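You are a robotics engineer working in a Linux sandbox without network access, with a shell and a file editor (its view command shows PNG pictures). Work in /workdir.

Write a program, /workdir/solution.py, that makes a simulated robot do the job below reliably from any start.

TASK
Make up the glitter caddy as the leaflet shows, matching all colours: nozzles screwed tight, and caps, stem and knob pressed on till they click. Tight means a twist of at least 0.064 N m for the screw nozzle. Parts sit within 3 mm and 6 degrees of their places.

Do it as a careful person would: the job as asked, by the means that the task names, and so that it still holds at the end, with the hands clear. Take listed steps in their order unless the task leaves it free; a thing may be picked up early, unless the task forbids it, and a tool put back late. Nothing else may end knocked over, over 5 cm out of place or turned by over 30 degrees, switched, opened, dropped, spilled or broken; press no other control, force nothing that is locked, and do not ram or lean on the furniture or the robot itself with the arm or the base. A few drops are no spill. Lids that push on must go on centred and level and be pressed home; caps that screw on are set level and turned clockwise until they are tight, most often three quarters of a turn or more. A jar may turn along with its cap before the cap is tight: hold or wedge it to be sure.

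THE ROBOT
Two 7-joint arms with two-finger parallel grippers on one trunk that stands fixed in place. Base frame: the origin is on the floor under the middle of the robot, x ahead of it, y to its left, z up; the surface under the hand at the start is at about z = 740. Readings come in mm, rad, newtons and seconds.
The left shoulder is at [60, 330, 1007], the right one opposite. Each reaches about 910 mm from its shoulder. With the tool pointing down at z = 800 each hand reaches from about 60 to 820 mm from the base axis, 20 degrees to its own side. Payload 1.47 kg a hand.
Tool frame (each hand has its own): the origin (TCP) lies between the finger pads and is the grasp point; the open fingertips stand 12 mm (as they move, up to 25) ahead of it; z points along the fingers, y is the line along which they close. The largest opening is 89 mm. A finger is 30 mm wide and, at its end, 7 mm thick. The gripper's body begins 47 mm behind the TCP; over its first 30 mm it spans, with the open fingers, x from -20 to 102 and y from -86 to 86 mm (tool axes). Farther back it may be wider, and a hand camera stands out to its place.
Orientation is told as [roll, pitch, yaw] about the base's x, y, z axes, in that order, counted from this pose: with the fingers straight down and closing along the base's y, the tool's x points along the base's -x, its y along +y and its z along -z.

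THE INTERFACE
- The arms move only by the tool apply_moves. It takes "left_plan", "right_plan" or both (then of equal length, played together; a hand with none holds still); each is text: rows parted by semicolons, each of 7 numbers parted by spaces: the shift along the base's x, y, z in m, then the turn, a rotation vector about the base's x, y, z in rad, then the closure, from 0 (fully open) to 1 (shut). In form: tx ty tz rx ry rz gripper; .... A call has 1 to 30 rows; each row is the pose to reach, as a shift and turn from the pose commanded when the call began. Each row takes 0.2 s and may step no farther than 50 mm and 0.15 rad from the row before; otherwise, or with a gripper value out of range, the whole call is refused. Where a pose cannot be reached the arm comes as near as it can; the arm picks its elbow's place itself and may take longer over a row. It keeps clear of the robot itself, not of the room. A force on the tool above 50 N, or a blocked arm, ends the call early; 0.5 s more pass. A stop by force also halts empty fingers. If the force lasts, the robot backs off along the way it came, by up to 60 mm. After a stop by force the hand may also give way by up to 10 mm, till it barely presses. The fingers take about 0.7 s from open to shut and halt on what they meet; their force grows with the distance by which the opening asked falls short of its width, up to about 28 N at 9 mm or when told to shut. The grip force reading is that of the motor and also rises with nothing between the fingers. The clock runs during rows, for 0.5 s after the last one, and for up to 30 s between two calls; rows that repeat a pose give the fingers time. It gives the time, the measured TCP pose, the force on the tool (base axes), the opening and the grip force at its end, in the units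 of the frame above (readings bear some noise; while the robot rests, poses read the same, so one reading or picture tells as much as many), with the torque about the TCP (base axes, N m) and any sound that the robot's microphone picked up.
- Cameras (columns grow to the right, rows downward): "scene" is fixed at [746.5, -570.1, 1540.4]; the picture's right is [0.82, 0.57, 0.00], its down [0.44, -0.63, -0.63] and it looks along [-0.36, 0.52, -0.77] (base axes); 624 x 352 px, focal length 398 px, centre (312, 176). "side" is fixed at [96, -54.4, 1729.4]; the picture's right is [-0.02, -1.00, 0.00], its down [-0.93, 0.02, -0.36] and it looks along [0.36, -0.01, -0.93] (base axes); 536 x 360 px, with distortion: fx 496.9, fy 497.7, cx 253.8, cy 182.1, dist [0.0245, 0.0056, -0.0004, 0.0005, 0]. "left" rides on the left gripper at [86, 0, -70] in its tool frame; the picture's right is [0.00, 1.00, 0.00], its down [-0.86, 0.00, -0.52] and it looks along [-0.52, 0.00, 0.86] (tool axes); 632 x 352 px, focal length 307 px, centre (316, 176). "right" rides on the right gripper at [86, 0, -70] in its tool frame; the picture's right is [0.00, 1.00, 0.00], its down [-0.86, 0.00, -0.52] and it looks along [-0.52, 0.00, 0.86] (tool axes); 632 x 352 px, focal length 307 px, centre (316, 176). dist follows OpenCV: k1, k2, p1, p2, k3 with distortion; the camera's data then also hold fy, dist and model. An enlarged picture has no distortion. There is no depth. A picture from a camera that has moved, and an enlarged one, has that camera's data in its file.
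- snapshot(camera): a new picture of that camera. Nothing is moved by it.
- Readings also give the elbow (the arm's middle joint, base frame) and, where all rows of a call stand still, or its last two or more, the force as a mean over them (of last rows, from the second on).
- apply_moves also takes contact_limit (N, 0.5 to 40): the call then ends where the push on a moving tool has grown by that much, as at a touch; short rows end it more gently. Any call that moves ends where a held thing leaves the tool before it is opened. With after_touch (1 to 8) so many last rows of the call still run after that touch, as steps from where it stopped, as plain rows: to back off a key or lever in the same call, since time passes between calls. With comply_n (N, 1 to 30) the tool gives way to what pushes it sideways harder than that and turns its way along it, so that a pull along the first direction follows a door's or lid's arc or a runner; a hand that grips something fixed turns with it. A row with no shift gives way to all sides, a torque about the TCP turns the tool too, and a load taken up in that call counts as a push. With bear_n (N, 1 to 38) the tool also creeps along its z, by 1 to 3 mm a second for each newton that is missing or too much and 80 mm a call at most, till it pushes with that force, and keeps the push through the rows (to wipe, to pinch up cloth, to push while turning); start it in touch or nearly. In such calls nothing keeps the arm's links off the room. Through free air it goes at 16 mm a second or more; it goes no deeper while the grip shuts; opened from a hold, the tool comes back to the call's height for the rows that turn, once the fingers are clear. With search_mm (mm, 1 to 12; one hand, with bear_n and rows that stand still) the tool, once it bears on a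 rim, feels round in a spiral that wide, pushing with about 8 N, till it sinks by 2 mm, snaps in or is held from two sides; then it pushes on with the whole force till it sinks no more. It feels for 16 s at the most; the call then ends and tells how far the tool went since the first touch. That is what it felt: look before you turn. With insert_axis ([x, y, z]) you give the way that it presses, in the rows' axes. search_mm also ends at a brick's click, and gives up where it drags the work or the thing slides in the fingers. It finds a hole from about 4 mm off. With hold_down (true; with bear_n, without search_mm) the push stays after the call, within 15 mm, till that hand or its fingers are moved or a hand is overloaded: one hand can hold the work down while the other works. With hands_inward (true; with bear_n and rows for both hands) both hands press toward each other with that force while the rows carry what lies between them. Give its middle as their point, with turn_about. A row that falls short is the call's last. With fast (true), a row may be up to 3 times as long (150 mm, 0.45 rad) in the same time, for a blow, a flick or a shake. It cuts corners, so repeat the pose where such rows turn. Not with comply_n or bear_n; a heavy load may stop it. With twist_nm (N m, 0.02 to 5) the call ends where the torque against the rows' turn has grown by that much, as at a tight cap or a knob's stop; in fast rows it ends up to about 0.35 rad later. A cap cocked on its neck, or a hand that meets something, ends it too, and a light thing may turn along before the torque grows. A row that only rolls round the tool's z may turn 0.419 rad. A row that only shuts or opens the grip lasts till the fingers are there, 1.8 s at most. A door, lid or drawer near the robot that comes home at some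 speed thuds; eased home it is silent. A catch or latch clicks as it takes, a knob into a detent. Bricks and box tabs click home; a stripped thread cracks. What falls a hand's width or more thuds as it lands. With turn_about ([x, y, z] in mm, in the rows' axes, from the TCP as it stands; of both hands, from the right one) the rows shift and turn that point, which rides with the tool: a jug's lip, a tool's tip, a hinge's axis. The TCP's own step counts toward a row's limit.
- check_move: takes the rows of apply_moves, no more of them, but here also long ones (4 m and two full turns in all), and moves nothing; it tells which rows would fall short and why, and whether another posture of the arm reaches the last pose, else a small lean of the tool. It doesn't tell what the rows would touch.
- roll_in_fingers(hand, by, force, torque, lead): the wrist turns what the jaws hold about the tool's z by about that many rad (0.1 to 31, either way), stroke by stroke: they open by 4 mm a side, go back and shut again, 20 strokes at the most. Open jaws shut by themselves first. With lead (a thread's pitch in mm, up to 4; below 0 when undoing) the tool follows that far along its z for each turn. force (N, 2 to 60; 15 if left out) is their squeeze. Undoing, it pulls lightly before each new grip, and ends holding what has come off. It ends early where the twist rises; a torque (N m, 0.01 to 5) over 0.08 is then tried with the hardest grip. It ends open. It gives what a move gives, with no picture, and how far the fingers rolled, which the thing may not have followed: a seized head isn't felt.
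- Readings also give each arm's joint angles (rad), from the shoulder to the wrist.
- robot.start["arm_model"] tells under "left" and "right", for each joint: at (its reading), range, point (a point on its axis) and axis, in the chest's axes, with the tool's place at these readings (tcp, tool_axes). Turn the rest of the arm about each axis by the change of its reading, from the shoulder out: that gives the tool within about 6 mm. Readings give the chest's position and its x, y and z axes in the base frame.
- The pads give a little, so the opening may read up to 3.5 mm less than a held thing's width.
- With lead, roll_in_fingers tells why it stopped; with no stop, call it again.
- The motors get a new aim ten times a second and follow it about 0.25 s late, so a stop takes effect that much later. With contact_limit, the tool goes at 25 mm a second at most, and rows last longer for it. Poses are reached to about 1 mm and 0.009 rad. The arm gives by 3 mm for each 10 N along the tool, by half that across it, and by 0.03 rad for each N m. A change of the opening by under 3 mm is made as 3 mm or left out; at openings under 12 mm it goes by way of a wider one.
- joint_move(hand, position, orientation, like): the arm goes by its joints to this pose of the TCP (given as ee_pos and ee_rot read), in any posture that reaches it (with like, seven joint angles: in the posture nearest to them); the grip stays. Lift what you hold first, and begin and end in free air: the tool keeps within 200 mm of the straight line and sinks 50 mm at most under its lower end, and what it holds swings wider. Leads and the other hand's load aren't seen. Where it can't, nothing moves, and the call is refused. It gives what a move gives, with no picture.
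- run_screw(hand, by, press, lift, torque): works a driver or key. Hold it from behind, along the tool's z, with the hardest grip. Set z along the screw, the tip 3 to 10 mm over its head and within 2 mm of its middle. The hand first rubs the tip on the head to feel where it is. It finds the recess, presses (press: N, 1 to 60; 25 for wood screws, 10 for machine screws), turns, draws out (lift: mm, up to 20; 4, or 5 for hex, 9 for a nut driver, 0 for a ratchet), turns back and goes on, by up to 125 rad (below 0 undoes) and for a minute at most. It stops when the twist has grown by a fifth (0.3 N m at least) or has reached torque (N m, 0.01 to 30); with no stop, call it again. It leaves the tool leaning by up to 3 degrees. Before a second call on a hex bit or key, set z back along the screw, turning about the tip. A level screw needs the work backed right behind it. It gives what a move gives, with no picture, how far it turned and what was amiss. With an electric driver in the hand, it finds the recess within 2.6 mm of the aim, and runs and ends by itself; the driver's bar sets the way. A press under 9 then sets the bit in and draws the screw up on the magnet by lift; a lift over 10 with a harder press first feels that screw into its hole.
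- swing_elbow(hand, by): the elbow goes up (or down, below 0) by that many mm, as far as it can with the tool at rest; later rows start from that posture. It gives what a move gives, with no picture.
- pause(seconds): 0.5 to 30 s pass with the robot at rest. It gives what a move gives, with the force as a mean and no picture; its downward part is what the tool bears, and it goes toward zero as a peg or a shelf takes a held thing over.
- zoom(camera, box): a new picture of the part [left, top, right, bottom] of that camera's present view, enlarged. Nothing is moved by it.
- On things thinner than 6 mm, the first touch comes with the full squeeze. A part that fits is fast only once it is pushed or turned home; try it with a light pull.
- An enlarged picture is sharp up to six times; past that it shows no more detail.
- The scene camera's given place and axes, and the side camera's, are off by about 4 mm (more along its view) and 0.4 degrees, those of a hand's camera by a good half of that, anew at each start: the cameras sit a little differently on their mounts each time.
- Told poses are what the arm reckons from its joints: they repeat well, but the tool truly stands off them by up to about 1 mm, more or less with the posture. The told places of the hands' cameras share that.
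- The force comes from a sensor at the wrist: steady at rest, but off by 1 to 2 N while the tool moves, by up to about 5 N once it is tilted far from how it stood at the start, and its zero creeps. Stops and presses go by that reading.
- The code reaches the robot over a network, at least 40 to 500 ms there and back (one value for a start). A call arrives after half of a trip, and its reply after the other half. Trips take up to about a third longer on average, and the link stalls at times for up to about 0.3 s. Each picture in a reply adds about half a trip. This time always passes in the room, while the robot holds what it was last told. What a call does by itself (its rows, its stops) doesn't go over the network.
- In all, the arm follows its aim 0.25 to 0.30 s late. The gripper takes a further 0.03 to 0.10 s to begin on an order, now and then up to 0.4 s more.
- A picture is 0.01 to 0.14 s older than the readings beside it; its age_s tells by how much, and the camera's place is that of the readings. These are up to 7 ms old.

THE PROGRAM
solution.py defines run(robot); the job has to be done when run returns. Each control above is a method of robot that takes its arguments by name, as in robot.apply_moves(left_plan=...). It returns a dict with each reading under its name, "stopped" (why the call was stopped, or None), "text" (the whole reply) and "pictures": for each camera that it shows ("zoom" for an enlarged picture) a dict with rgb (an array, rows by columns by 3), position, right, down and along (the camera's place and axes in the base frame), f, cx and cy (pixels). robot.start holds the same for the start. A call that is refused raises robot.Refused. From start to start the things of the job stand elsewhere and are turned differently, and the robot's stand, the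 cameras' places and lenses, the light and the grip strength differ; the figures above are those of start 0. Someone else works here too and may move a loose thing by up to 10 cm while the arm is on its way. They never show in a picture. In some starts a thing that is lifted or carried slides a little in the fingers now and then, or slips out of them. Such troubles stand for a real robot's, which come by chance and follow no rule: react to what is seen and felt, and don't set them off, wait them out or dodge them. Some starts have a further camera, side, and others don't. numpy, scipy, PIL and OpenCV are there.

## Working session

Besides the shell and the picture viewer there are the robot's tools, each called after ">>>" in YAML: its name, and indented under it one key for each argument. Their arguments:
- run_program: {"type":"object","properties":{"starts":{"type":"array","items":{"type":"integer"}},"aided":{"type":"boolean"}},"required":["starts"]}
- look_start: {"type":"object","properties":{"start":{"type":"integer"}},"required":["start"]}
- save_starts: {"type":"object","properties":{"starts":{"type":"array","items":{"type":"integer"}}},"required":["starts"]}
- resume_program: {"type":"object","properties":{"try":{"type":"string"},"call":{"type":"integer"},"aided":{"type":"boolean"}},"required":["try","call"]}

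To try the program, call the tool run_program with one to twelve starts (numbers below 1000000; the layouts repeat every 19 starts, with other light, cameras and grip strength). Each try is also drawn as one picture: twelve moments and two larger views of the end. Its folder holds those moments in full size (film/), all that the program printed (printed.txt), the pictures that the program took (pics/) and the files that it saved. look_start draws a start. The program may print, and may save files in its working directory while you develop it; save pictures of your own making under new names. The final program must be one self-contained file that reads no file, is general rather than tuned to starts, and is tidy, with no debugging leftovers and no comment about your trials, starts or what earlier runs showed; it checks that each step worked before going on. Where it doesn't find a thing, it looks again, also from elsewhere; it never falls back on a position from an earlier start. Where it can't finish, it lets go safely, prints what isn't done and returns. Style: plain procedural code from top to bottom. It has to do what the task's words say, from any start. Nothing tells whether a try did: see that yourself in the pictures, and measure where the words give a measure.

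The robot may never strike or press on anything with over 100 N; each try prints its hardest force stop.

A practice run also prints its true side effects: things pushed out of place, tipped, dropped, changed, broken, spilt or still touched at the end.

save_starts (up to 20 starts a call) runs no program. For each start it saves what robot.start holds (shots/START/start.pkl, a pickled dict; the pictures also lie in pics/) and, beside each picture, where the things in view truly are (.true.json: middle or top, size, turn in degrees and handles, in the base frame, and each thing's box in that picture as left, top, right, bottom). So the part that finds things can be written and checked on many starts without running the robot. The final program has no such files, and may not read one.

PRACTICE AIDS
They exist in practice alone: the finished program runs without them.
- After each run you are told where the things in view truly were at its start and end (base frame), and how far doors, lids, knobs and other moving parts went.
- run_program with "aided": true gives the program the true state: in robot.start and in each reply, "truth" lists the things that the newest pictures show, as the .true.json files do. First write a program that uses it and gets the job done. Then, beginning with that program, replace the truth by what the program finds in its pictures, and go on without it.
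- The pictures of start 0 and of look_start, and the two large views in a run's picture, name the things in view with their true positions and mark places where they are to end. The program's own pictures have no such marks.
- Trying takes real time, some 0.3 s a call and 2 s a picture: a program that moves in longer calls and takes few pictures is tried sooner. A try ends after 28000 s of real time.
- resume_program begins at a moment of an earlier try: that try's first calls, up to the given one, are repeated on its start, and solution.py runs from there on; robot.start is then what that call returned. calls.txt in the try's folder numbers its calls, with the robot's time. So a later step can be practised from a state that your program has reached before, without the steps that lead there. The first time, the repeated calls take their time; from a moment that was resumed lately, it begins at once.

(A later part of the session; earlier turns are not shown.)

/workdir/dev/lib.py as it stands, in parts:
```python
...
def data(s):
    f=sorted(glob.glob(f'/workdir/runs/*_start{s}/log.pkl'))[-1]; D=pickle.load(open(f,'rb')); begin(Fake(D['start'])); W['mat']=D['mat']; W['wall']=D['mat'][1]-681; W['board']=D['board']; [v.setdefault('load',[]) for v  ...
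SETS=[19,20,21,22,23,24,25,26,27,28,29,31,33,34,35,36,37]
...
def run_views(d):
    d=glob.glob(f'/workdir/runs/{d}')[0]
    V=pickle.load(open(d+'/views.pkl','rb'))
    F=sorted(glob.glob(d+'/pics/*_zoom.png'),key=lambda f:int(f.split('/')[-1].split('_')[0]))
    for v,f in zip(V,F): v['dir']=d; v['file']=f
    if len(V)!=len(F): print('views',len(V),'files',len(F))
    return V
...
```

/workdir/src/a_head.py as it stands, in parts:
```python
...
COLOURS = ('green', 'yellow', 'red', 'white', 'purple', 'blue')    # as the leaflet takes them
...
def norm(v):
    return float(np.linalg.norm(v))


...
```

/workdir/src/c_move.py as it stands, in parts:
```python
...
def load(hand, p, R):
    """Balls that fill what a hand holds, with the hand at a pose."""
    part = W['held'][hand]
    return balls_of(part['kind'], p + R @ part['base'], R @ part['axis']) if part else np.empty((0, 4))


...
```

>>> run_program:
  starts: [64,65,66,67,68,69,70,71,72,73,74,75]
  aided: true

```text
start 64: the program ran to its end; ended at 2933 s after 1691 calls; force stops 0; side effects: none; picture: runs/031_start64/film.png
truly, at the start (base frame, mm): cup caddy middle [440.0, 140.0, 762.0], turned -90.0 degrees; glitter bottle middle [588.0, 130.0, 762.0], turned 115.0 degrees; glitter bottle middle [552.0, 240.0, 777.0], turned -146.0 degrees; glitter bottle middle [323.0, -235.0, 752.0], turned 6.0 degrees; glitter bottle middle [549.0, 47.0, 777.0], turned -98.0 degrees; glitter bottle middle [544.0, 397.0, 777.0], turned 44.0 degrees; glitter bottle middle [526.0, -187.0, 777.0], turned -88.0 degrees; screw nozzle middle [489.0, 500.0, 750.0], turned -2.0 degrees; nozzle cap middle [525.0, -130.0, 753.0], turned 48.0 degrees; screw nozzle middle [504.0, -70.0, 756.0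], turned -13.0 degrees; nozzle cap middle [434.0, 416.0, 753.0], turned -10.0 degrees; screw nozzle middle [286.0, 348.0, 756.0], turned 125.0 degrees; nozzle cap middle [267.0, 101.0, 753.0], turned -18.0 degrees; screw nozzle middle [481.0, -206.0, 748.0], turned -76.0 degrees; nozzle cap middle [301.0, -31.0, 753.0], turned -16.0 degrees; screw nozzle middle [379.0, 4.0, 756.0], turned -97.0 degrees
truly, at the end (base frame, mm): cup caddy middle [444.0, 138.0, 762.0], turned -92.0 degrees; glitter bottle middle [491.0, 108.0, 789.0], turned -144.0 degrees; glitter bottle middle [443.0, 82.0, 789.0], turned 134.0 degrees; glitter bottle middle [395.0, 112.0, 789.0], turned -171.0 degrees; glitter bottle middle [398.0, 167.0, 789.0], turned -128.0 degrees; glitter bottle middle [446.0, 193.0, 789.0], turned 101.0 degrees; glitter bottle middle [493.0, 164.0, 789.0], turned -174.0 degrees; screw nozzle middle [491.0, 108.0, 826.0], turned -75.0 degrees; nozzle cap middle [491.0, 108.0, 835.0], turned -56.0 degrees; screw nozzle middle [443.0, 82.0, 826.0], turned -14.0 degrees; nozzle cap middle [443.0, 82.0, 835.0], turned -71.0 degrees; screw nozzle middle [395.0, 112.0, 826.0], turned -82.0 degrees; nozzle cap middle [395.0, 112.0, 835.0], turned -19.0 degrees; screw nozzle middle [398.0, 167.0, 826.0], turned -1.0 degrees; nozzle cap middle [398.0, 167.0, 835.0], turned 179.0 degrees; screw nozzle middle [446.0, 193.0, 826.0], turned -20.0 degrees
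something is in the way of the white cap; trying again
joint_move was refused: it found no way there; nothing moved; trying again
joint_move was refused: it found no way there; nothing moved; trying again
joint_move was refused: it found no way there; nothing moved; trying again
the caddy is made up
t 2933.3 calls 1691 cpu 140

start 65: the program ran to its end; ended at 3568 s after 2236 calls; force stops 1, the hardest at 50 N; side effects: none; picture: runs/031_start65/film.png
truly, at the start (base frame, mm): cup caddy middle [492.0, 27.0, 762.0], turned 100.0 degrees; glitter bottle middle [607.0, 290.0, 777.0], turned 154.0 degrees; glitter bottle middle [573.0, 220.0, 777.0], turned 151.0 degrees; glitter bottle middle [424.0, -325.0, 752.0], turned 2.0 degrees; glitter bottle middle [638.0, 150.0, 759.0], turned 99.0 degrees; glitter bottle middle [547.0, 322.0, 777.0], turned -48.0 degrees; glitter bottle middle [388.0, -211.0, 777.0], turned 15.0 degrees; screw nozzle middle [369.0, 215.0, 756.0], turned 63.0 degrees; nozzle cap middle [576.0, -264.0, 753.0], turned 50.0 degrees; screw nozzle middle [493.0, -253.0, 756.0], turned 16.0 degrees; nozzle cap middle [480.0, 183.0, 753.0], turned 41.0 degrees; screw nozzle middle [315.0, 278.0, 756.0], turned -42.0 degrees; nozzle cap middle [353.0, -48.0, 753.0], turned -1.0 degrees; screw nozzle middle [508.0, -173.0, 756.0], turned -99.0 degrees; nozzle cap middle [349.0, 393.0, 747.0], turned 146.0 degrees; screw nozzle middle [633.0, -256.0, 750.0], turned 80.0 degrees
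truly, at the end (base frame, mm): cup caddy middle [498.0, 32.0, 762.0], turned 99.0 degrees; glitter bottle middle [446.0, 52.0, 789.0], turned 130.0 degrees; glitter bottle middle [489.0, 87.0, 789.0], turned 126.0 degrees; glitter bottle middle [541.0, 67.0, 789.0], turned 172.0 degrees; glitter bottle middle [549.0, 12.0, 789.0], turned -114.0 degrees; glitter bottle middle [506.0, -22.0, 789.0], turned -33.0 degrees; glitter bottle middle [455.0, -2.0, 789.0], turned 42.0 degrees; screw nozzle middle [446.0, 52.0, 826.0], turned -28.0 degrees; nozzle cap middle [446.0, 52.0, 835.0], turned 114.0 degrees; screw nozzle middle [489.0, 87.0, 826.0], turned -33.0 degrees; nozzle cap middle [489.0, 87.0, 835.0], turned 170.0 degrees; screw nozzle middle [541.0, 67.0, 826.0], turned 51.0 degrees; nozzle cap middle [541.0, 67.0, 835.0], turned -170.0 degrees; screw nozzle middle [549.0, 12.0, 826.0], turned -54.0 degrees; nozzle cap middle [549.0, 12.0, 835.0], turned -142.0 degrees; screw nozzle middle [506.0, -22.0, 826.0], turned 53.0 degrees
stopped in row 7 (right hand): the held thing left the tool; the commanded pose is now the measured one; trying again
the fingers missed the red nozzle; trying again
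the fingers missed the red nozzle; trying again
the red nozzle is not on its place; trying again
the arm fell short; trying again
the fingers missed the yellow cap; trying again
something is in the way of the white cap; trying again
something is in the way of the white cap; trying again
something is in the way of the white cap; trying again
something is in the way of the white cap; trying again
something is in the way of the white cap; trying again
something is in the way of the white cap; trying again
something is in the way of the white cap; trying again
something is in the way of the white cap; trying again
LOST the white cap could not be fitted
something is in the way of the wood stem; trying again
the wood stem is not on its place; trying again
the fingers missed the wood stem; trying again
the fingers missed the wood stem; trying again
the fingers missed the wood stem; trying again
the fingers missed the wood stem; trying again
the fingers missed the wood stem; trying again
the fingers missed the wood stem; trying again
LOST the wood stem could not be fitted
the caddy is made up
t 3567.5 calls 2236 cpu 178

start 66: the program ran to its end; ended at 2520 s after 1503 calls; force stops 0; side effects: none; picture: runs/031_start66/film.png
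truly, at the start (base frame, mm): cup caddy middle [440.0, 40.0, 762.0], turned -90.0 degrees; glitter bottle middle [535.0, -98.0, 777.0], turned 126.0 degrees; glitter bottle middle [606.0, 244.0, 752.0], turned -86.0 degrees; glitter bottle middle [463.0, -338.0, 753.0], turned -3.0 degrees; glitter bottle middle [471.0, 261.0, 777.0], turned -93.0 degrees; glitter bottle middle [518.0, 290.0, 777.0], turned -53.0 degrees; glitter bottle middle [418.0, -168.0, 777.0], turned -99.0 degrees; screw nozzle middle [305.0, 344.0, 756.0], turned -20.0 degrees; nozzle cap middle [376.0, -181.0, 753.0], turned -66.0 degrees; screw nozzle middle [528.0, -256.0, 756.0], turned -162.0 degrees; nozzle cap middle [490.0, 399.0, 747.0], turned 93.0 degrees; screw nozzle middle [272.0, -97.0, 756.0], turned -42.0 degrees; nozzle cap middle [367.0, -65.0, 753.0], turned 67.0 degrees; screw nozzle middle [523.0, -148.0, 756.0], turned -31.0 degrees; nozzle cap middle [368.0, -120.0, 753.0], turned 153.0 degrees; screw nozzle middle [227.0, -141.0, 750.0], turned -146.0 degrees
truly, at the end (base frame, mm): cup caddy middle [446.0, 41.0, 762.0], turned -93.0 degrees; glitter bottle middle [491.0, 11.0, 789.0], turned 88.0 degrees; glitter bottle middle [443.0, -14.0, 789.0], turned 89.0 degrees; glitter bottle middle [398.0, 17.0, 789.0], turned -90.0 degrees; glitter bottle middle [400.0, 71.0, 789.0], turned 19.0 degrees; glitter bottle middle [449.0, 97.0, 789.0], turned -169.0 degrees; glitter bottle middle [495.0, 66.0, 789.0], turned -175.0 degrees; screw nozzle middle [491.0, 11.0, 826.0], turned 25.0 degrees; nozzle cap middle [491.0, 11.0, 835.0], turned -62.0 degrees; screw nozzle middle [443.0, -14.0, 826.0], turned -26.0 degrees; nozzle cap middle [443.0, -14.0, 835.0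], turned 10.0 degrees; screw nozzle middle [398.0, 17.0, 826.0], turned 46.0 degrees; nozzle cap middle [398.0, 17.0, 835.0], turned -127.0 degrees; screw nozzle middle [400.0, 71.0, 826.0], turned 67.0 degrees; nozzle cap middle [400.0, 71.0, 835.0], turned -109.0 degrees; screw nozzle middle [449.0, 97.0, 826.0], turned -123.0 degrees
the caddy is made up
t 2520.2 calls 1503 cpu 112

start 67: the program ran to its end; ended at 2793 s after 1678 calls; force stops 0; side effects: none; picture: runs/031_start67/film.png
truly, at the start (base frame, mm): cup caddy middle [502.0, 52.0, 762.0], turned -179.0 degrees; glitter bottle middle [609.0, -114.0, 777.0], turned 27.0 degrees; glitter bottle middle [591.0, 224.0, 777.0], turned -63.0 degrees; glitter bottle middle [525.0, -276.0, 777.0], turned 96.0 degrees; glitter bottle middle [634.0, 54.0, 772.0], turned -88.0 degrees; glitter bottle middle [632.0, 301.0, 772.0], turned -171.0 degrees; glitter bottle middle [543.0, -188.0, 777.0], turned 50.0 degrees; screw nozzle middle [311.0, 239.0, 756.0], turned 75.0 degrees; nozzle cap middle [586.0, -281.0, 753.0], turned 124.0 degrees; screw nozzle middle [388.0, -249.0, 756.0], turned -49.0 degrees; nozzle cap middle [570.0, 348.0, 753.0], turned -13.0 degrees; screw nozzle middle [275.0, -164.0, 750.0], turned 101.0 degrees; nozzle cap middle [293.0, -209.0, 753.0], turned -5.0 degrees; screw nozzle middle [350.0, -261.0, 756.0], turned 72.0 degrees; nozzle cap middle [335.0, -94.0, 753.0], turned -179.0 degrees; screw nozzle middle [287.0, 150.0, 756.0], turned -40.0 degrees
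truly, at the end (base frame, mm): cup caddy middle [507.0, 53.0, 762.0], turned 179.0 degrees; glitter bottle middle [479.0, 6.0, 789.0], turned -8.0 degrees; glitter bottle middle [453.0, 54.0, 789.0], turned -57.0 degrees; glitter bottle middle [481.0, 100.0, 789.0], turned 44.0 degrees; glitter bottle middle [535.0, 100.0, 789.0], turned -31.0 degrees; glitter bottle middle [562.0, 53.0, 789.0], turned 165.0 degrees; glitter bottle middle [535.0, 5.0, 789.0], turned 0.0 degrees; screw nozzle middle [479.0, 6.0, 826.0], turned 36.0 degrees; nozzle cap middle [479.0, 6.0, 835.0], turned 34.0 degrees; screw nozzle middle [453.0, 54.0, 826.0], turned -17.0 degrees; nozzle cap middle [453.0, 54.0, 835.0], turned -157.0 degrees; screw nozzle middle [481.0, 100.0, 826.0], turned -143.0 degrees; nozzle cap middle [481.0, 100.0, 835.0], turned -80.0 degrees; screw nozzle middle [535.0, 100.0, 826.0], turned -177.0 degrees; nozzle cap middle [535.0, 100.0, 835.0], turned 31.0 degrees; screw nozzle middle [562.0, 53.0, 826.0], turned -6.0 degrees
the white cap has moved; trying again
the caddy is made up
t 2793.2 calls 1678 cpu 129

start 68: the program ran to its end; ended at 3616 s after 1934 calls; force stops 0; side effects: none; picture: runs/031_start68/film.png
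truly, at the start (base frame, mm): cup caddy middle [590.0, 190.0, 762.0], turned -90.0 degrees; glitter bottle middle [615.0, 365.0, 777.0], turned -175.0 degrees; glitter bottle middle [661.0, 301.0, 777.0], turned -159.0 degrees; glitter bottle middle [517.0, -66.0, 777.0], turned -85.0 degrees; glitter bottle middle [704.0, 199.0, 777.0], turned 85.0 degrees; glitter bottle middle [650.0, 449.0, 777.0], turned -107.0 degrees; glitter bottle middle [453.0, -80.0, 777.0], turned -177.0 degrees; screw nozzle middle [556.0, 509.0, 756.0], turned -42.0 degrees; nozzle cap middle [656.0, -160.0, 747.0], turned -165.0 degrees; screw nozzle middle [588.0, -61.0, 756.0], turned -124.0 degrees; nozzle cap middle [434.0, 327.0, 753.0], turned -123.0 degrees; screw nozzle middle [457.0, 121.0, 756.0], turned 1.0 degrees; nozzle cap middle [584.0, 42.0, 753.0], turned 120.0 degrees; screw nozzle middle [455.0, 1.0, 756.0], turned -24.0 degrees; nozzle cap middle [536.0, 377.0, 753.0], turned 63.0 degrees; screw nozzle middle [528.0, 61.0, 756.0], turned -177.0 degrees
truly, at the end (base frame, mm): cup caddy middle [597.0, 186.0, 762.0], turned -93.0 degrees; glitter bottle middle [642.0, 157.0, 789.0], turned 74.0 degrees; glitter bottle middle [595.0, 132.0, 789.0], turned 179.0 degrees; glitter bottle middle [548.0, 162.0, 789.0], turned -51.0 degrees; glitter bottle middle [550.0, 217.0, 789.0], turned 78.0 degrees; glitter bottle middle [599.0, 240.0, 789.0], turned -2.0 degrees; glitter bottle middle [645.0, 211.0, 789.0], turned -116.0 degrees; screw nozzle middle [642.0, 157.0, 826.0], turned 96.0 degrees; nozzle cap middle [642.0, 157.0, 835.0], turned -112.0 degrees; screw nozzle middle [595.0, 132.0, 826.0], turned -94.0 degrees; nozzle cap middle [595.0, 132.0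, 835.0], turned 27.0 degrees; screw nozzle middle [548.0, 162.0, 826.0], turned 31.0 degrees; nozzle cap middle [548.0, 162.0, 835.0], turned 147.0 degrees; screw nozzle middle [550.0, 217.0, 826.0], turned -140.0 degrees; nozzle cap middle [550.0, 217.0, 835.0], turned -77.0 degrees; screw nozzle middle [599.0, 240.0, 826.0], turned -166.0 degrees
the blue nozzle has moved; trying again
the pink knob is not on its place; trying again
LOST the pink knob is not to be found
the caddy is made up
t 3616.0 calls 1934 cpu 135

start 69: the program ran to its end; ended at 3091 s after 1799 calls; force stops 3, the hardest at 50 N; side effects: none; picture: runs/031_start69/film.png
truly, at the start (base frame, mm): cup caddy middle [440.0, -10.0, 762.0], turned -90.0 degrees; glitter bottle middle [591.0, -207.0, 754.0], turned 88.0 degrees; glitter bottle middle [541.0, -134.0, 777.0], turned -32.0 degrees; glitter bottle middle [458.0, -306.0, 777.0], turned 85.0 degrees; glitter bottle middle [603.0, 191.0, 753.0], turned -93.0 degrees; glitter bottle middle [606.0, 264.0, 753.0], turned 86.0 degrees; glitter bottle middle [375.0, -274.0, 777.0], turned -121.0 degrees; screw nozzle middle [261.0, 261.0, 756.0], turned -9.0 degrees; nozzle cap middle [316.0, -273.0, 753.0], turned -57.0 degrees; screw nozzle middle [365.0, -357.0, 750.0], turned 95.0 degrees; nozzle cap middle [313.0, -65.0, 753.0], turned 21.0 degrees; screw nozzle middle [297.0, 215.0, 756.0], turned 57.0 degrees; nozzle cap middle [224.0, -25.0, 747.0], turned -38.0 degrees; screw nozzle middle [331.0, -380.0, 750.0], turned 110.0 degrees; nozzle cap middle [220.0, 121.0, 747.0], turned -132.0 degrees; screw nozzle middle [383.0, -120.0, 756.0], turned -82.0 degrees
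truly, at the end (base frame, mm): cup caddy middle [440.0, -13.0, 762.0], turned -91.0 degrees; glitter bottle middle [486.0, -42.0, 789.0], turned -144.0 degrees; glitter bottle middle [439.0, -68.0, 789.0], turned -109.0 degrees; glitter bottle middle [391.0, -40.0, 789.0], turned 84.0 degrees; glitter bottle middle [392.0, 16.0, 789.0], turned 172.0 degrees; glitter bottle middle [440.0, 41.0, 789.0], turned -1.0 degrees; glitter bottle middle [488.0, 14.0, 789.0], turned 169.0 degrees; screw nozzle middle [486.0, -42.0, 826.0], turned 46.0 degrees; nozzle cap middle [486.0, -42.0, 835.0], turned -3.0 degrees; screw nozzle middle [439.0, -68.0, 826.0], turned 162.0 degrees; nozzle cap middle [439.0, -68.0, 835.0], turned 108.0 degrees; screw nozzle middle [400.0, -128.0, 758.0], turned 177.0 degrees; nozzle cap middle [408.0, -118.0, 753.0], turned -13.0 degrees; screw nozzle middle [392.0, 16.0, 826.0], turned -156.0 degrees; nozzle cap middle [392.0, 16.0, 835.0], turned 41.0 degrees; screw nozzle middle [440.0, 41.0, 826.0], turned -152.0 degrees
the blue bottle has moved; trying again
the fingers missed the green nozzle; trying again
the fingers missed the green nozzle; trying again
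the fingers missed the green nozzle; trying again
the fingers missed the green nozzle; trying again
the green nozzle is not on its place; trying again
the green nozzle is not on its place; trying again
could not get to a viewpoint: joint_move was refused: it found no way there; nothing moved
the green nozzle cannot be reached; trying again
the green nozzle cannot be reached; trying again
LOST the green nozzle could not be fitted
the arm fell short; trying again
joint_move was refused: it found no way there; nothing moved; trying again
the arm fell short; trying again
the caddy is made up
t 3091.2 calls 1799 cpu 209

start 70: the program ran to its end; ended at 3032 s after 1811 calls; force stops 0; side effects: none; picture: runs/031_start70/film.png
truly, at the start (base frame, mm): cup caddy middle [540.0, 140.0, 762.0], turned -90.0 degrees; glitter bottle middle [689.0, 222.0, 760.0], turned -94.0 degrees; glitter bottle middle [574.0, 14.0, 777.0], turned 114.0 degrees; glitter bottle middle [571.0, -70.0, 777.0], turned -152.0 degrees; glitter bottle middle [653.0, 159.0, 777.0], turned 60.0 degrees; glitter bottle middle [600.0, 403.0, 777.0], turned 133.0 degrees; glitter bottle middle [562.0, -175.0, 777.0], turned -87.0 degrees; screw nozzle middle [346.0, 329.0, 756.0], turned 11.0 degrees; nozzle cap middle [504.0, -209.0, 747.0], turned -93.0 degrees; screw nozzle middle [402.0, -160.0, 756.0], turned -179.0 degrees; nozzle cap middle [376.0, 462.0, 753.0], turned 43.0 degrees; screw nozzle middle [428.0, 408.0, 756.0], turned -121.0 degrees; nozzle cap middle [322.0, -9.0, 747.0], turned -117.0 degrees; screw nozzle middle [478.0, -116.0, 756.0], turned -3.0 degrees; nozzle cap middle [368.0, 366.0, 753.0], turned -60.0 degrees; screw nozzle middle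 [498.0, -9.0, 756.0], turned 159.0 degrees
truly, at the end (base frame, mm): cup caddy middle [545.0, 137.0, 762.0], turned -92.0 degrees; glitter bottle middle [592.0, 109.0, 789.0], turned 111.0 degrees; glitter bottle middle [544.0, 82.0, 789.0], turned 88.0 degrees; glitter bottle middle [496.0, 112.0, 789.0], turned -174.0 degrees; glitter bottle middle [498.0, 166.0, 789.0], turned 104.0 degrees; glitter bottle middle [547.0, 192.0, 789.0], turned 137.0 degrees; glitter bottle middle [593.0, 163.0, 789.0], turned -152.0 degrees; screw nozzle middle [592.0, 109.0, 826.0], turned 50.0 degrees; nozzle cap middle [592.0, 109.0, 835.0], turned -58.0 degrees; screw nozzle middle [544.0, 82.0, 826.0], turned -53.0 degrees; nozzle cap middle [544.0, 82.0, 835.0], turned -86.0 degrees; screw nozzle middle [496.0, 112.0, 826.0], turned 122.0 degrees; nozzle cap middle [496.0, 112.0, 835.0], turned 8.0 degrees; screw nozzle middle [498.0, 166.0, 826.0], turned -156.0 degrees; nozzle cap middle [498.0, 166.0, 835.0], turned -114.0 degrees; screw nozzle middle [547.0, 192.0, 826.0], turned 35.0 degrees
the arm fell short; trying again
the arm fell short; trying again
the arm fell short; trying again
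the arm fell short; trying again
the arm fell short; trying again
the arm fell short; trying again
the arm fell short; trying again
joint_move was refused: it found no way there; nothing moved; trying again
joint_move was refused: it found no way there; nothing moved; trying again
joint_move was refused: it found no way there; nothing moved; trying again
joint_move was refused: it found no way there; nothing moved; trying again
joint_move was refused: it found no way there; nothing moved; trying again
joint_move was refused: it found no way there; nothing moved; trying again
the caddy is made up
t 3031.8 calls 1811 cpu 138

start 71: the program ran to its end; ended at 3191 s after 1673 calls; force stops 0; side effects: gel nozzle red is still touched; gel cap white is still touched; picture: runs/031_start71/film.png
truly, at the start (base frame, mm): cup caddy middle [442.0, -51.0, 762.0], turned -89.0 degrees; glitter bottle middle [590.0, -30.0, 762.0], turned 78.0 degrees; glitter bottle middle [588.0, 70.0, 761.0], turned -94.0 degrees; glitter bottle middle [542.0, -280.0, 777.0], turned 114.0 degrees; glitter bottle middle [521.0, -161.0, 777.0], turned 175.0 degrees; glitter bottle middle [477.0, 215.0, 777.0], turned -73.0 degrees; glitter bottle middle [371.0, -289.0, 777.0], turned -84.0 degrees; screw nozzle middle [346.0, 297.0, 750.0], turned -143.0 degrees; nozzle cap middle [539.0, -362.0, 753.0], turned 95.0 degrees; screw nozzle middle [318.0, -324.0, 756.0], turned 45.0 degrees; nozzle cap middle [418.0, 267.0, 753.0], turned 133.0 degrees; screw nozzle middle [293.0, -123.0, 756.0], turned -123.0 degrees; nozzle cap middle [267.0, -280.0, 753.0], turned 20.0 degrees; screw nozzle middle [488.0, -249.0, 756.0], turned -140.0 degrees; nozzle cap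 middle [402.0, 203.0, 753.0], turned 139.0 degrees; screw nozzle middle [257.0, -242.0, 756.0], turned -85.0 degrees
truly, at the end (base frame, mm): cup caddy middle [448.0, -47.0, 762.0], turned -90.0 degrees; glitter bottle middle [513.0, 130.0, 758.0], turned 45.0 degrees; glitter bottle middle [447.0, -101.0, 789.0], turned 97.0 degrees; glitter bottle middle [400.0, -75.0, 789.0], turned 122.0 degrees; glitter bottle middle [400.0, -19.0, 789.0], turned 156.0 degrees; glitter bottle middle [495.0, -75.0, 789.0], turned -74.0 degrees; glitter bottle middle [495.0, -20.0, 789.0], turned -150.0 degrees; screw nozzle middle [454.0, 60.0, 1161.0], turned -133.0 degrees; nozzle cap middle [542.0, -359.0, 753.0], turned 41.0 degrees; screw nozzle middle [447.0, -101.0, 826.0], turned 42.0 degrees; nozzle cap middle [447.0, -101.0, 835.0], turned 91.0 degrees; screw nozzle middle [400.0, -75.0, 826.0], turned -142.0 degrees; nozzle cap middle [400.0, -75.0, 835.0], turned -10.0 degrees; screw nozzle middle [400.0, -19.0, 826.0], turned 56.0 degrees; nozzle cap middle [403.0, 206.0, 753.0], turned 70.0 degrees; screw nozzle middle [260.0, -242.0, 756.0], turned -13.0 degrees
stopped in row 3 (right hand): the held thing left the tool; the commanded pose is now the measured one; trying again
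could not get to a viewpoint: joint_move was refused: it found no way there; nothing moved
LOST the purple bottle is not to be found
something is in the way of the green nozzle; trying again
something is in the way of the green nozzle; trying again
something is in the way of the green nozzle; trying again
the green nozzle has moved; trying again
the red nozzle met nothing at its place; trying again
the fingers missed the red nozzle; trying again
the fingers missed the red nozzle; trying again
the fingers missed the red nozzle; trying again
the fingers missed the red nozzle; trying again
something is in the way of the red nozzle; trying again
something is in the way of the red nozzle; trying again
something is in the way of the red nozzle; trying again
LOST the red nozzle could not be fitted
something is in the way of the yellow cap; trying again
something is in the way of the white cap; trying again
something is in the way of the white cap; trying again
the fingers missed the white cap; trying again
something is in the way of the white cap; trying again
joint_move was refused: it found no way there; nothing moved; trying again
joint_move was refused: it found no way there; nothing moved; trying again
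joint_move was refused: it found no way there; nothing moved; trying again
joint_move was refused: it found no way there; nothing moved; trying again
LOST the white cap could not be fitted
giving up: joint_move was refused: it found no way there; nothing moved
the hands could not be parked: joint_move was refused: it found no way there; nothing moved
not done: white cap, purple cap, blue cap, wood stem, pink knob
t 3188.9 calls 1673 cpu 212

start 72: the program ran to its end; ended at 1280 s after 649 calls; force stops 0; side effects: gel nozzle yellow is still touched; picture: runs/031_start72/film.png
truly, at the start (base frame, mm): cup caddy middle [490.0, 90.0, 762.0], turned -90.0 degrees; glitter bottle middle [589.0, -70.0, 777.0], turned 9.0 degrees; glitter bottle middle [592.0, 291.0, 777.0], turned -30.0 degrees; glitter bottle middle [415.0, -211.0, 777.0], turned 42.0 degrees; glitter bottle middle [513.0, 244.0, 777.0], turned 101.0 degrees; glitter bottle middle [493.0, 330.0, 777.0], turned 36.0 degrees; glitter bottle middle [415.0, -142.0, 777.0], turned -48.0 degrees; screw nozzle middle [459.0, 444.0, 750.0], turned 103.0 degrees; nozzle cap middle [362.0, -188.0, 753.0], turned -25.0 degrees; screw nozzle middle [603.0, -178.0, 756.0], turned -138.0 degrees; nozzle cap middle [271.0, 174.0, 747.0], turned -21.0 degrees; screw nozzle middle [484.0, 377.0, 756.0], turned -94.0 degrees; nozzle cap middle [330.0, 73.0, 753.0], turned 150.0 degrees; screw nozzle middle [487.0, -140.0, 756.0], turned -138.0 degrees; nozzle cap middle [273.0, 301.0, 747.0], turned -88.0 degrees; screw nozzle middle [302.0, -39.0, 756.0], turned 114.0 degrees
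truly, at the end (base frame, mm): cup caddy middle [493.0, 90.0, 762.0], turned -90.0 degrees; glitter bottle middle [541.0, 62.0, 789.0], turned 9.0 degrees; glitter bottle middle [493.0, 35.0, 789.0], turned -30.0 degrees; glitter bottle middle [445.0, 64.0, 789.0], turned 85.0 degrees; glitter bottle middle [446.0, 118.0, 789.0], turned 66.0 degrees; glitter bottle middle [493.0, 145.0, 789.0], turned 35.0 degrees; glitter bottle middle [541.0, 117.0, 789.0], turned -59.0 degrees; screw nozzle middle [459.0, 444.0, 750.0], turned 103.0 degrees; nozzle cap middle [362.0, -190.0, 753.0], turned -116.0 degrees; screw nozzle middle [550.0, -33.0, 1229.0], turned -59.0 degrees; nozzle cap middle [264.0, 110.0, 747.0], turned 62.0 degrees; screw nozzle middle [445.0, 64.0, 826.0], turned -55.0 degrees; nozzle cap middle [329.0, 71.0, 753.0], turned -119.0 degrees; screw nozzle middle [486.0, -138.0, 755.0], turned 131.0 degrees; nozzle cap middle [273.0, 301.0, 747.0], turned -88.0 degrees; screw nozzle middle [300.0, -39.0, 755.0], turned -155.0 degrees
joint_move was refused: it found no way there; nothing moved; trying again
stopped (right hand): the held thing left the tool; the commanded pose is now the measured one; trying again
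the fingers missed the yellow nozzle; trying again
joint_move was refused: it found no way there; nothing moved; trying again
joint_move was refused: it found no way there; nothing moved; trying again
joint_move was refused: it found no way there; nothing moved; trying again
joint_move was refused: it found no way there; nothing moved; trying again
joint_move was refused: it found no way there; nothing moved; trying again
joint_move was refused: it found no way there; nothing moved; trying again
LOST the yellow nozzle could not be fitted
giving up: joint_move was refused: it found no way there; nothing moved
the hands could not be parked: joint_move was refused: it found no way there; nothing moved
not done: yellow nozzle, red nozzle, white nozzle, purple nozzle, blue nozzle, green cap, yellow cap, red cap, white cap, purple cap, blue cap, wood stem, pink knob
t 1277.2 calls 649 cpu 93

start 73: the program ran to its end; ended at 3449 s after 1969 calls; force stops 2, the hardest at 50 N; side effects: none; picture: runs/031_start73/film.png
truly, at the start (base frame, mm): cup caddy middle [443.0, 79.0, 762.0], turned -91.0 degrees; glitter bottle middle [524.0, -49.0, 777.0], turned -63.0 degrees; glitter bottle middle [465.0, 312.0, 777.0], turned 73.0 degrees; glitter bottle middle [525.0, -239.0, 777.0], turned 33.0 degrees; glitter bottle middle [578.0, 99.0, 772.0], turned -143.0 degrees; glitter bottle middle [544.0, 358.0, 777.0], turned 49.0 degrees; glitter bottle middle [325.0, -146.0, 777.0], turned 104.0 degrees; screw nozzle middle [365.0, 442.0, 750.0], turned 157.0 degrees; nozzle cap middle [376.0, -113.0, 753.0], turned -109.0 degrees; screw nozzle middle [472.0, -280.0, 750.0], turned -92.0 degrees; nozzle cap middle [252.0, 276.0, 753.0], turned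 -105.0 degrees; screw nozzle middle [411.0, 353.0, 756.0], turned 79.0 degrees; nozzle cap middle [377.0, -37.0, 753.0], turned -92.0 degrees; screw nozzle middle [393.0, -221.0, 756.0], turned 28.0 degrees; nozzle cap middle [290.0, 338.0, 753.0], turned 67.0 degrees; screw nozzle middle [225.0, 139.0, 750.0], turned 77.0 degrees
truly, at the end (base frame, mm): cup caddy middle [448.0, 73.0, 762.0], turned -93.0 degrees; glitter bottle middle [495.0, 43.0, 789.0], turned -122.0 degrees; glitter bottle middle [445.0, 18.0, 789.0], turned 82.0 degrees; glitter bottle middle [400.0, 48.0, 789.0], turned 6.0 degrees; glitter bottle middle [402.0, 104.0, 789.0], turned -90.0 degrees; glitter bottle middle [451.0, 128.0, 789.0], turned -160.0 degrees; glitter bottle middle [497.0, 97.0, 789.0], turned 112.0 degrees; screw nozzle middle [495.0, 43.0, 826.0], turned -61.0 degrees; nozzle cap middle [495.0, 43.0, 835.0], turned -33.0 degrees; screw nozzle middle [445.0, 18.0, 826.0], turned 159.0 degrees; nozzle cap middle [445.0, 18.0, 835.0], turned -173.0 degrees; screw nozzle middle [400.0, 48.0, 826.0], turned 96.0 degrees; nozzle cap middle [400.0, 48.0, 835.0], turned -172.0 degrees; screw nozzle middle [402.0, 104.0, 826.0], turned 30.0 degrees; nozzle cap middle [402.0, 104.0, 835.0], turned -168.0 degrees; screw nozzle middle [451.0, 128.0, 826.0], turned -158.0 degrees
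stopped in row 1 (left hand): the held thing left the tool; the commanded pose is now the measured one; trying again
joint_move was refused: it found no way there; nothing moved; trying again
apply_moves was refused: row 1 steps farther than a row can; nothing moved; trying again
the yellow cap did not come along; trying again
the fingers missed the blue cap; trying again
something is in the way of the wood stem; trying again
something is in the way of the wood stem; trying again
the caddy is made up
t 3449.2 calls 1969 cpu 152

start 74: the program ran to its end; ended at 3566 s after 1787 calls; force stops 0; side effects: none; picture: runs/031_start74/film.png
truly, at the start (base frame, mm): cup caddy middle [619.0, 79.0, 762.0], turned -12.0 degrees; glitter bottle middle [595.0, 268.0, 777.0], turned 71.0 degrees; glitter bottle middle [597.0, 212.0, 777.0], turned 74.0 degrees; glitter bottle middle [691.0, -125.0, 777.0], turned -52.0 degrees; glitter bottle middle [650.0, 302.0, 777.0], turned 12.0 degrees; glitter bottle middle [755.0, 362.0, 753.0], turned 92.0 degrees; glitter bottle middle [583.0, -258.0, 772.0], turned 155.0 degrees; screw nozzle middle [533.0, 395.0, 756.0], turned -74.0 degrees; nozzle cap middle [615.0, -213.0, 753.0], turned -54.0 degrees; screw nozzle middle [522.0, -255.0, 750.0], turned -167.0 degrees; nozzle cap middle [522.0, 352.0, 753.0], turned 52.0 degrees; screw nozzle middle [407.0, 395.0, 756.0], turned 63.0 degrees; nozzle cap middle [422.0, 213.0, 753.0], turned -82.0 degrees; screw nozzle middle [716.0, -261.0, 750.0], turned 150.0 degrees; nozzle cap middle [446.0, 365.0, 753.0], turned -28.0 degrees; screw nozzle middle [350.0, -77.0, 750.0], turned 21.0 degrees
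truly, at the end (base frame, mm): cup caddy middle [625.0, 75.0, 762.0], turned -14.0 degrees; glitter bottle middle [664.0, 115.0, 789.0], turned 69.0 degrees; glitter bottle middle [678.0, 62.0, 789.0], turned -12.0 degrees; glitter bottle middle [640.0, 22.0, 789.0], turned -135.0 degrees; glitter bottle middle [587.0, 35.0, 789.0], turned -157.0 degrees; glitter bottle middle [571.0, 88.0, 789.0], turned 79.0 degrees; glitter bottle middle [610.0, 128.0, 789.0], turned -52.0 degrees; screw nozzle middle [664.0, 115.0, 826.0], turned 119.0 degrees; nozzle cap middle [664.0, 115.0, 835.0], turned 125.0 degrees; screw nozzle middle [678.0, 62.0, 826.0], turned 48.0 degrees; nozzle cap middle [678.0, 62.0, 835.0], turned 126.0 degrees; screw nozzle middle [640.0, 22.0, 826.0], turned 173.0 degrees; nozzle cap middle [640.0, 22.0, 835.0], turned -83.0 degrees; screw nozzle middle [587.0, 35.0, 826.0], turned -52.0 degrees; nozzle cap middle [587.0, 35.0, 835.0], turned 159.0 degrees; screw nozzle middle [571.0, 88.0, 826.0], turned 152.0 degrees
the arm fell short; trying again
the arm fell short; trying again
joint_move was refused: it found no way there; nothing moved; trying again
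could not get to a viewpoint: the arm fell short
the caddy is made up
t 3565.5 calls 1787 cpu 124

start 75: the program ran to its end; ended at 6186 s after 2612 calls; force stops 3, the hardest at 50 N; side effects: none; picture: runs/031_start75/film.png
truly, at the start (base frame, mm): cup caddy middle [500.0, 12.0, 762.0], turned -100.0 degrees; glitter bottle middle [669.0, -118.0, 772.0], turned -75.0 degrees; glitter bottle middle [673.0, -45.0, 752.0], turned 91.0 degrees; glitter bottle middle [477.0, -218.0, 777.0], turned -129.0 degrees; glitter bottle middle [627.0, 143.0, 777.0], turned -13.0 degrees; glitter bottle middle [551.0, 264.0, 777.0], turned -74.0 degrees; glitter bottle middle [602.0, -288.0, 777.0], turned 166.0 degrees; screw nozzle middle [331.0, 251.0, 756.0], turned 30.0 degrees; nozzle cap middle [422.0, -214.0, 753.0], turned 65.0 degrees; screw nozzle middle [471.0, -320.0, 756.0], turned -159.0 degrees; nozzle cap middle [416.0, 304.0, 753.0], turned 48.0 degrees; screw nozzle middle [448.0, -136.0, 756.0], turned 9.0 degrees; nozzle cap middle [324.0, 158.0, 753.0], turned -109.0 degrees; screw nozzle middle [431.0, -319.0, 756.0], turned 140.0 degrees; nozzle cap middle [358.0, 105.0, 753.0], turned 87.0 degrees; screw nozzle middle [335.0, -171.0, 756.0], turned 149.0 degrees
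truly, at the end (base frame, mm): cup caddy middle [507.0, 12.0, 762.0], turned -102.0 degrees; glitter bottle middle [548.0, -24.0, 789.0], turned -156.0 degrees; glitter bottle middle [495.0, -42.0, 789.0], turned -176.0 degrees; glitter bottle middle [455.0, -5.0, 789.0], turned -161.0 degrees; glitter bottle middle [466.0, 49.0, 789.0], turned -54.0 degrees; glitter bottle middle [518.0, 66.0, 789.0], turned 97.0 degrees; glitter bottle middle [558.0, 29.0, 789.0], turned 109.0 degrees; screw nozzle middle [548.0, -24.0, 826.0], turned 56.0 degrees; nozzle cap middle [548.0, -24.0, 835.0], turned 117.0 degrees; screw nozzle middle [495.0, -42.0, 826.0], turned -89.0 degrees; nozzle cap middle [495.0, -42.0, 835.0], turned 173.0 degrees; screw nozzle middle [455.0, -5.0, 826.0], turned 31.0 degrees; nozzle cap middle [455.0, -5.0, 835.0], turned -143.0 degrees; screw nozzle middle [466.0, 49.0, 826.0], turned -76.0 degrees; nozzle cap middle [466.0, 49.0, 835.0], turned 57.0 degrees; screw nozzle middle [518.0, 66.0, 826.0], turned 96.0 degrees
the yellow nozzle does not get tight; trying again
the yellow nozzle does not get tight; trying again
the yellow nozzle does not get tight; trying again
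the yellow nozzle does not get tight; trying again
the yellow nozzle does not get tight; trying again
the yellow nozzle does not get tight; trying again
the yellow nozzle does not get tight; trying again
the yellow nozzle does not get tight; trying again
LOST the yellow nozzle could not be fitted
joint_move was refused: it found no way there; nothing moved; trying again
the purple nozzle does not get tight; trying again
the purple nozzle does not get tight; trying again
the purple nozzle does not get tight; trying again
the purple nozzle does not get tight; trying again
the purple nozzle does not get tight; trying again
the purple nozzle does not get tight; trying again
the purple nozzle does not get tight; trying again
LOST the purple nozzle could not be fitted
the blue nozzle does not get tight; trying again
the blue nozzle does not get tight; trying again
the blue nozzle does not get tight; trying again
the caddy is made up
t 6185.9 calls 2612 cpu 150
```

```bash
cd /workdir && ls runs | tail -13 && for s in 64 65 66 67 68 69 70 71 72 73 74 75; do echo -n "$s: "; grep "= tighten" runs/031_start$s/trace.txt | awk '{printf "%s ", $5}'; echo; done; for s in 64 65 66 67 68 69 70 71 72 73 74 75; do echo -n "$s: "; grep "= feel_top" runs/031_start$s/trace.txt | awk '{printf "%s ", $5}'; echo; done
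```

```text
030_start0
031_start64
031_start65
031_start66
031_start67
031_start68
031_start69
031_start70
031_start71
031_start72
031_start73
031_start74
031_start75
64: 0.11 0.15 0.17 0.20 0.19 0.19 0.11 0.11 0.18 0.15 0.18 
65: 0.19 0.14 0.21 0.13 0.10 0.19 0.12 0.11 0.16 0.08 0.14 0.14 0.18 
66: 0.11 0.12 0.25 0.19 0.22 0.22 0.18 0.06 0.09 0.10 0.12 
67: 0.11 0.15 0.13 0.13 0.16 0.14 0.20 0.20 0.17 0.19 0.13 0.19 
68: 0.11 0.13 0.15 0.12 0.19 0.18 0.17 0.14 0.15 0.09 0.08 0.11 0.14 0.08 0.08 0.14 
69: 0.21 0.19 0.20 0.15 0.18 0.13 0.16 
70: 0.11 0.20 0.10 0.28 0.22 0.21 0.12 0.14 0.15 0.14 0.15 0.19 
71: 0.11 0.13 0.18 0.15 0.17 0.21 0.10 0.17 
72: 0.14 0.13 0.17 
73: 0.08 0.16 0.12 0.17 0.23 0.14 0.17 0.12 0.14 0.10 0.10 0.10 0.20 
74: 0.16 0.22 0.20 0.17 0.21 0.06 0.11 0.08 0.10 0.13 0.12 0.14 0.15 0.13 0.22 
75: 0.07 0.17 0.18 0.23 0.14 0.15 
64: 0.04 0.04 0.14 -0.06 0.14 0.14 0.04 0.04 0.04 0.04 -0.06 1.34 1.44 1.34 1.64 1.44 1.54 
65: -0.66 0.04 -0.16 0.04 -0.06 0.34 -0.56 -0.66 -0.76 0.24 0.14 0.04 0.04 1.54 0.74 1.34 0.54 1.34 
66: 0.14 0.04 0.04 0.24 0.14 0.14 0.34 0.24 -0.16 0.34 0.04 1.54 1.24 1.64 1.24 1.44 1.34 
67: 0.04 -0.06 -0.26 -0.16 -0.56 0.14 -0.16 0.04 -0.16 -0.36 0.14 -0.06 0.84 1.24 1.24 1.34 1.04 1.44 
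68: -0.96 -0.76 -0.66 -0.86 -0.96 -0.66 -0.76 -0.96 -0.76 -0.66 -0.86 -0.86 -0.56 -0.76 -0.96 -0.96 0.74 0.44 0.44 0.54 0.54 0.54 
69: 0.54 0.54 0.14 0.04 -0.06 0.54 0.34 1.34 1.34 1.84 1.74 1.54 
70: 0.24 -0.06 -0.16 -0.06 0.14 0.24 0.14 0.14 0.04 0.14 0.24 0.24 1.44 1.54 1.54 1.44 1.44 1.44 
71: -0.46 -0.66 -0.46 -0.46 -0.56 -0.56 -0.56 -0.66 0.74 0.64 
72: -0.06 0.04 0.14 
73: -0.36 -0.26 0.54 0.34 -0.36 -0.26 -0.56 -0.56 -0.36 -0.36 -0.66 0.34 0.44 -0.26 1.04 0.84 1.94 1.04 1.04 0.94 
74: 0.04 0.24 0.04 0.04 -0.06 0.14 -0.06 -0.06 -0.06 0.04 0.34 -0.06 1.04 1.04 1.14 2.44 1.34 1.54 1.24 1.54 1.24 
75: -0.16 -0.46 2.34 2.24 2.34 2.44 2.24 2.14 2.24 2.14 2.34 2.14 2.24 2.14 2.24 2.34 2.14 2.34 2.24 2.44 2.34 2.14 2.34 2.34 2.24 2.24 2.34 2.44 2.14 2.14 2.24 2.24 2.34 2.14 -0.36 -0.36 2.64 2.24 2.44 2.34 2.54 2.44 2.34 2.34 2.54 2.44 2.54 2.54 2.74 2.34 2.54 2.44 2.34 2.34 2.44 2.64 2.64 2.54 2.64 2.54 2.44 2.34 2.54 2.54 2.24 2.44 2.34 2.24 2.64 2.34 2.34 2.24 2.34 2.54 2.34 2.24 1.74 1.94 0.94 1.04 3.94 0.94 4.14 1.04 
```

```bash
cd /workdir/dev && cat > t25.py <<'EOF'
from lib import *
import re
for d in sorted(glob.glob('/workdir/runs/'+sys.argv[1]+'_start*')):
    V=pickle.load(open(d+'/views.pkl','rb')); tr=open(d+'/trace.txt').read().split('\n')
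    out=[]
    for col in COLOURS:
        H=[v for v in V if v['ctx'][-1]=='set_on' and v['held'] and v['held']['kind']=='nozzle' and v['held']['colour']==col]
        if not H: continue
        h=H[-1]; P=h['point']
        def near(v,name,P,d,z): return [t for t in v['truth'] if name in t['name'] and 'cap' not in t['name'].replace('nozzle cap','cap' if name!='nozzle cap' else '') and norm((np.array(t['centre'])-P)[:2])<d and abs(t['centre'][2]-z)<12]
        n0=near(h,'screw nozzle',P,8,P[2]); b0=near(h,'bottle',P,8,790)
        if not n0 or not b0: out.append(col[:2]+' ?'); continue
        r0=n0[0]['yaw']-b0[0]['yaw']; last=None
        for v in V:
            if v['call']>h['call']:
                n=near(v,'screw nozzle',P,14,826); b=near(v,'bottle',P,14,790)
                if n and b: last=n[0]['yaw']-b[0]['yaw']
        i=[k for k,l in enumerate(tr) if l.endswith('fit nozzle '+col)][0]; j=[k for k,l in enumerate(tr) if k>i and ' fit ' in l and '!!' not in l]+[len(tr)]
        tw=[l.split()[4] for l in tr[i:j[0]] if '= tighten' in l]
        out.append('%s %3.0f %-20s'%(col[:2],(r0-last)%360 if last is not None else -1,','.join(t[1:] for t in tw)))
    print(d[-2:],*out)
EOF
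python t25.py 031
```

```text
64 gr 319 .11,.15              ye 316 .17,.20              re 314 .19                  wh ? pu 317 .11,.11,.18          bl 319 .15,.18             
65 gr 318 .19                  ye 317 .14,.21              re 316 .13,.10,.19          wh ? pu 315 .08,.14,.14          bl 333 .18                 
66 gr 317 .11,.12,.25          ye 317 .19                  re 318 .22                  wh ? pu 315 .18                  bl 314 .06,.09,.10,.12     
67 gr 320 .11,.15              ye 315 .13,.13,.16          re 316 .14,.20              wh ? pu 316 .17,.19              bl 317 .13,.19             
68 gr 316 .11,.13,.15          ye 313 .12,.19              re 316 .18                  wh ? pu 315 .09,.08,.11,.14      bl 317 .08,.08,.14         
69 gr  -1                      ye 312 .21                  re 317 .19                  wh ? pu 310 .15,.18              bl 316 .13,.16             
70 gr 317 .11,.20              ye 316 .10,.28              re 319 .22                  wh ? pu 318 .12,.14,.15          bl 318 .14,.15,.19         
71 gr 318 .11,.13,.18          ye 316 .15,.17              re  -1                      wh ? bl 316 .10,.17             
72 gr 320 .14,.13,.17          ye ?
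73 gr 317 .08,.16              ye 316 .12,.17              re 315 .23                  wh ? pu 321 .12,.14,.10,.10      bl 317 .10,.20             
74 gr 313 .16,.22              ye 316 .20                  re 318 .17,.21              wh ? pu 317 .13,.12,.14          bl 317 .15,.13,.22         
75 gr 316 .07,.17              ye 318                      re 315 .18                  wh ? pu 314                      bl 316 .14,.15             
```

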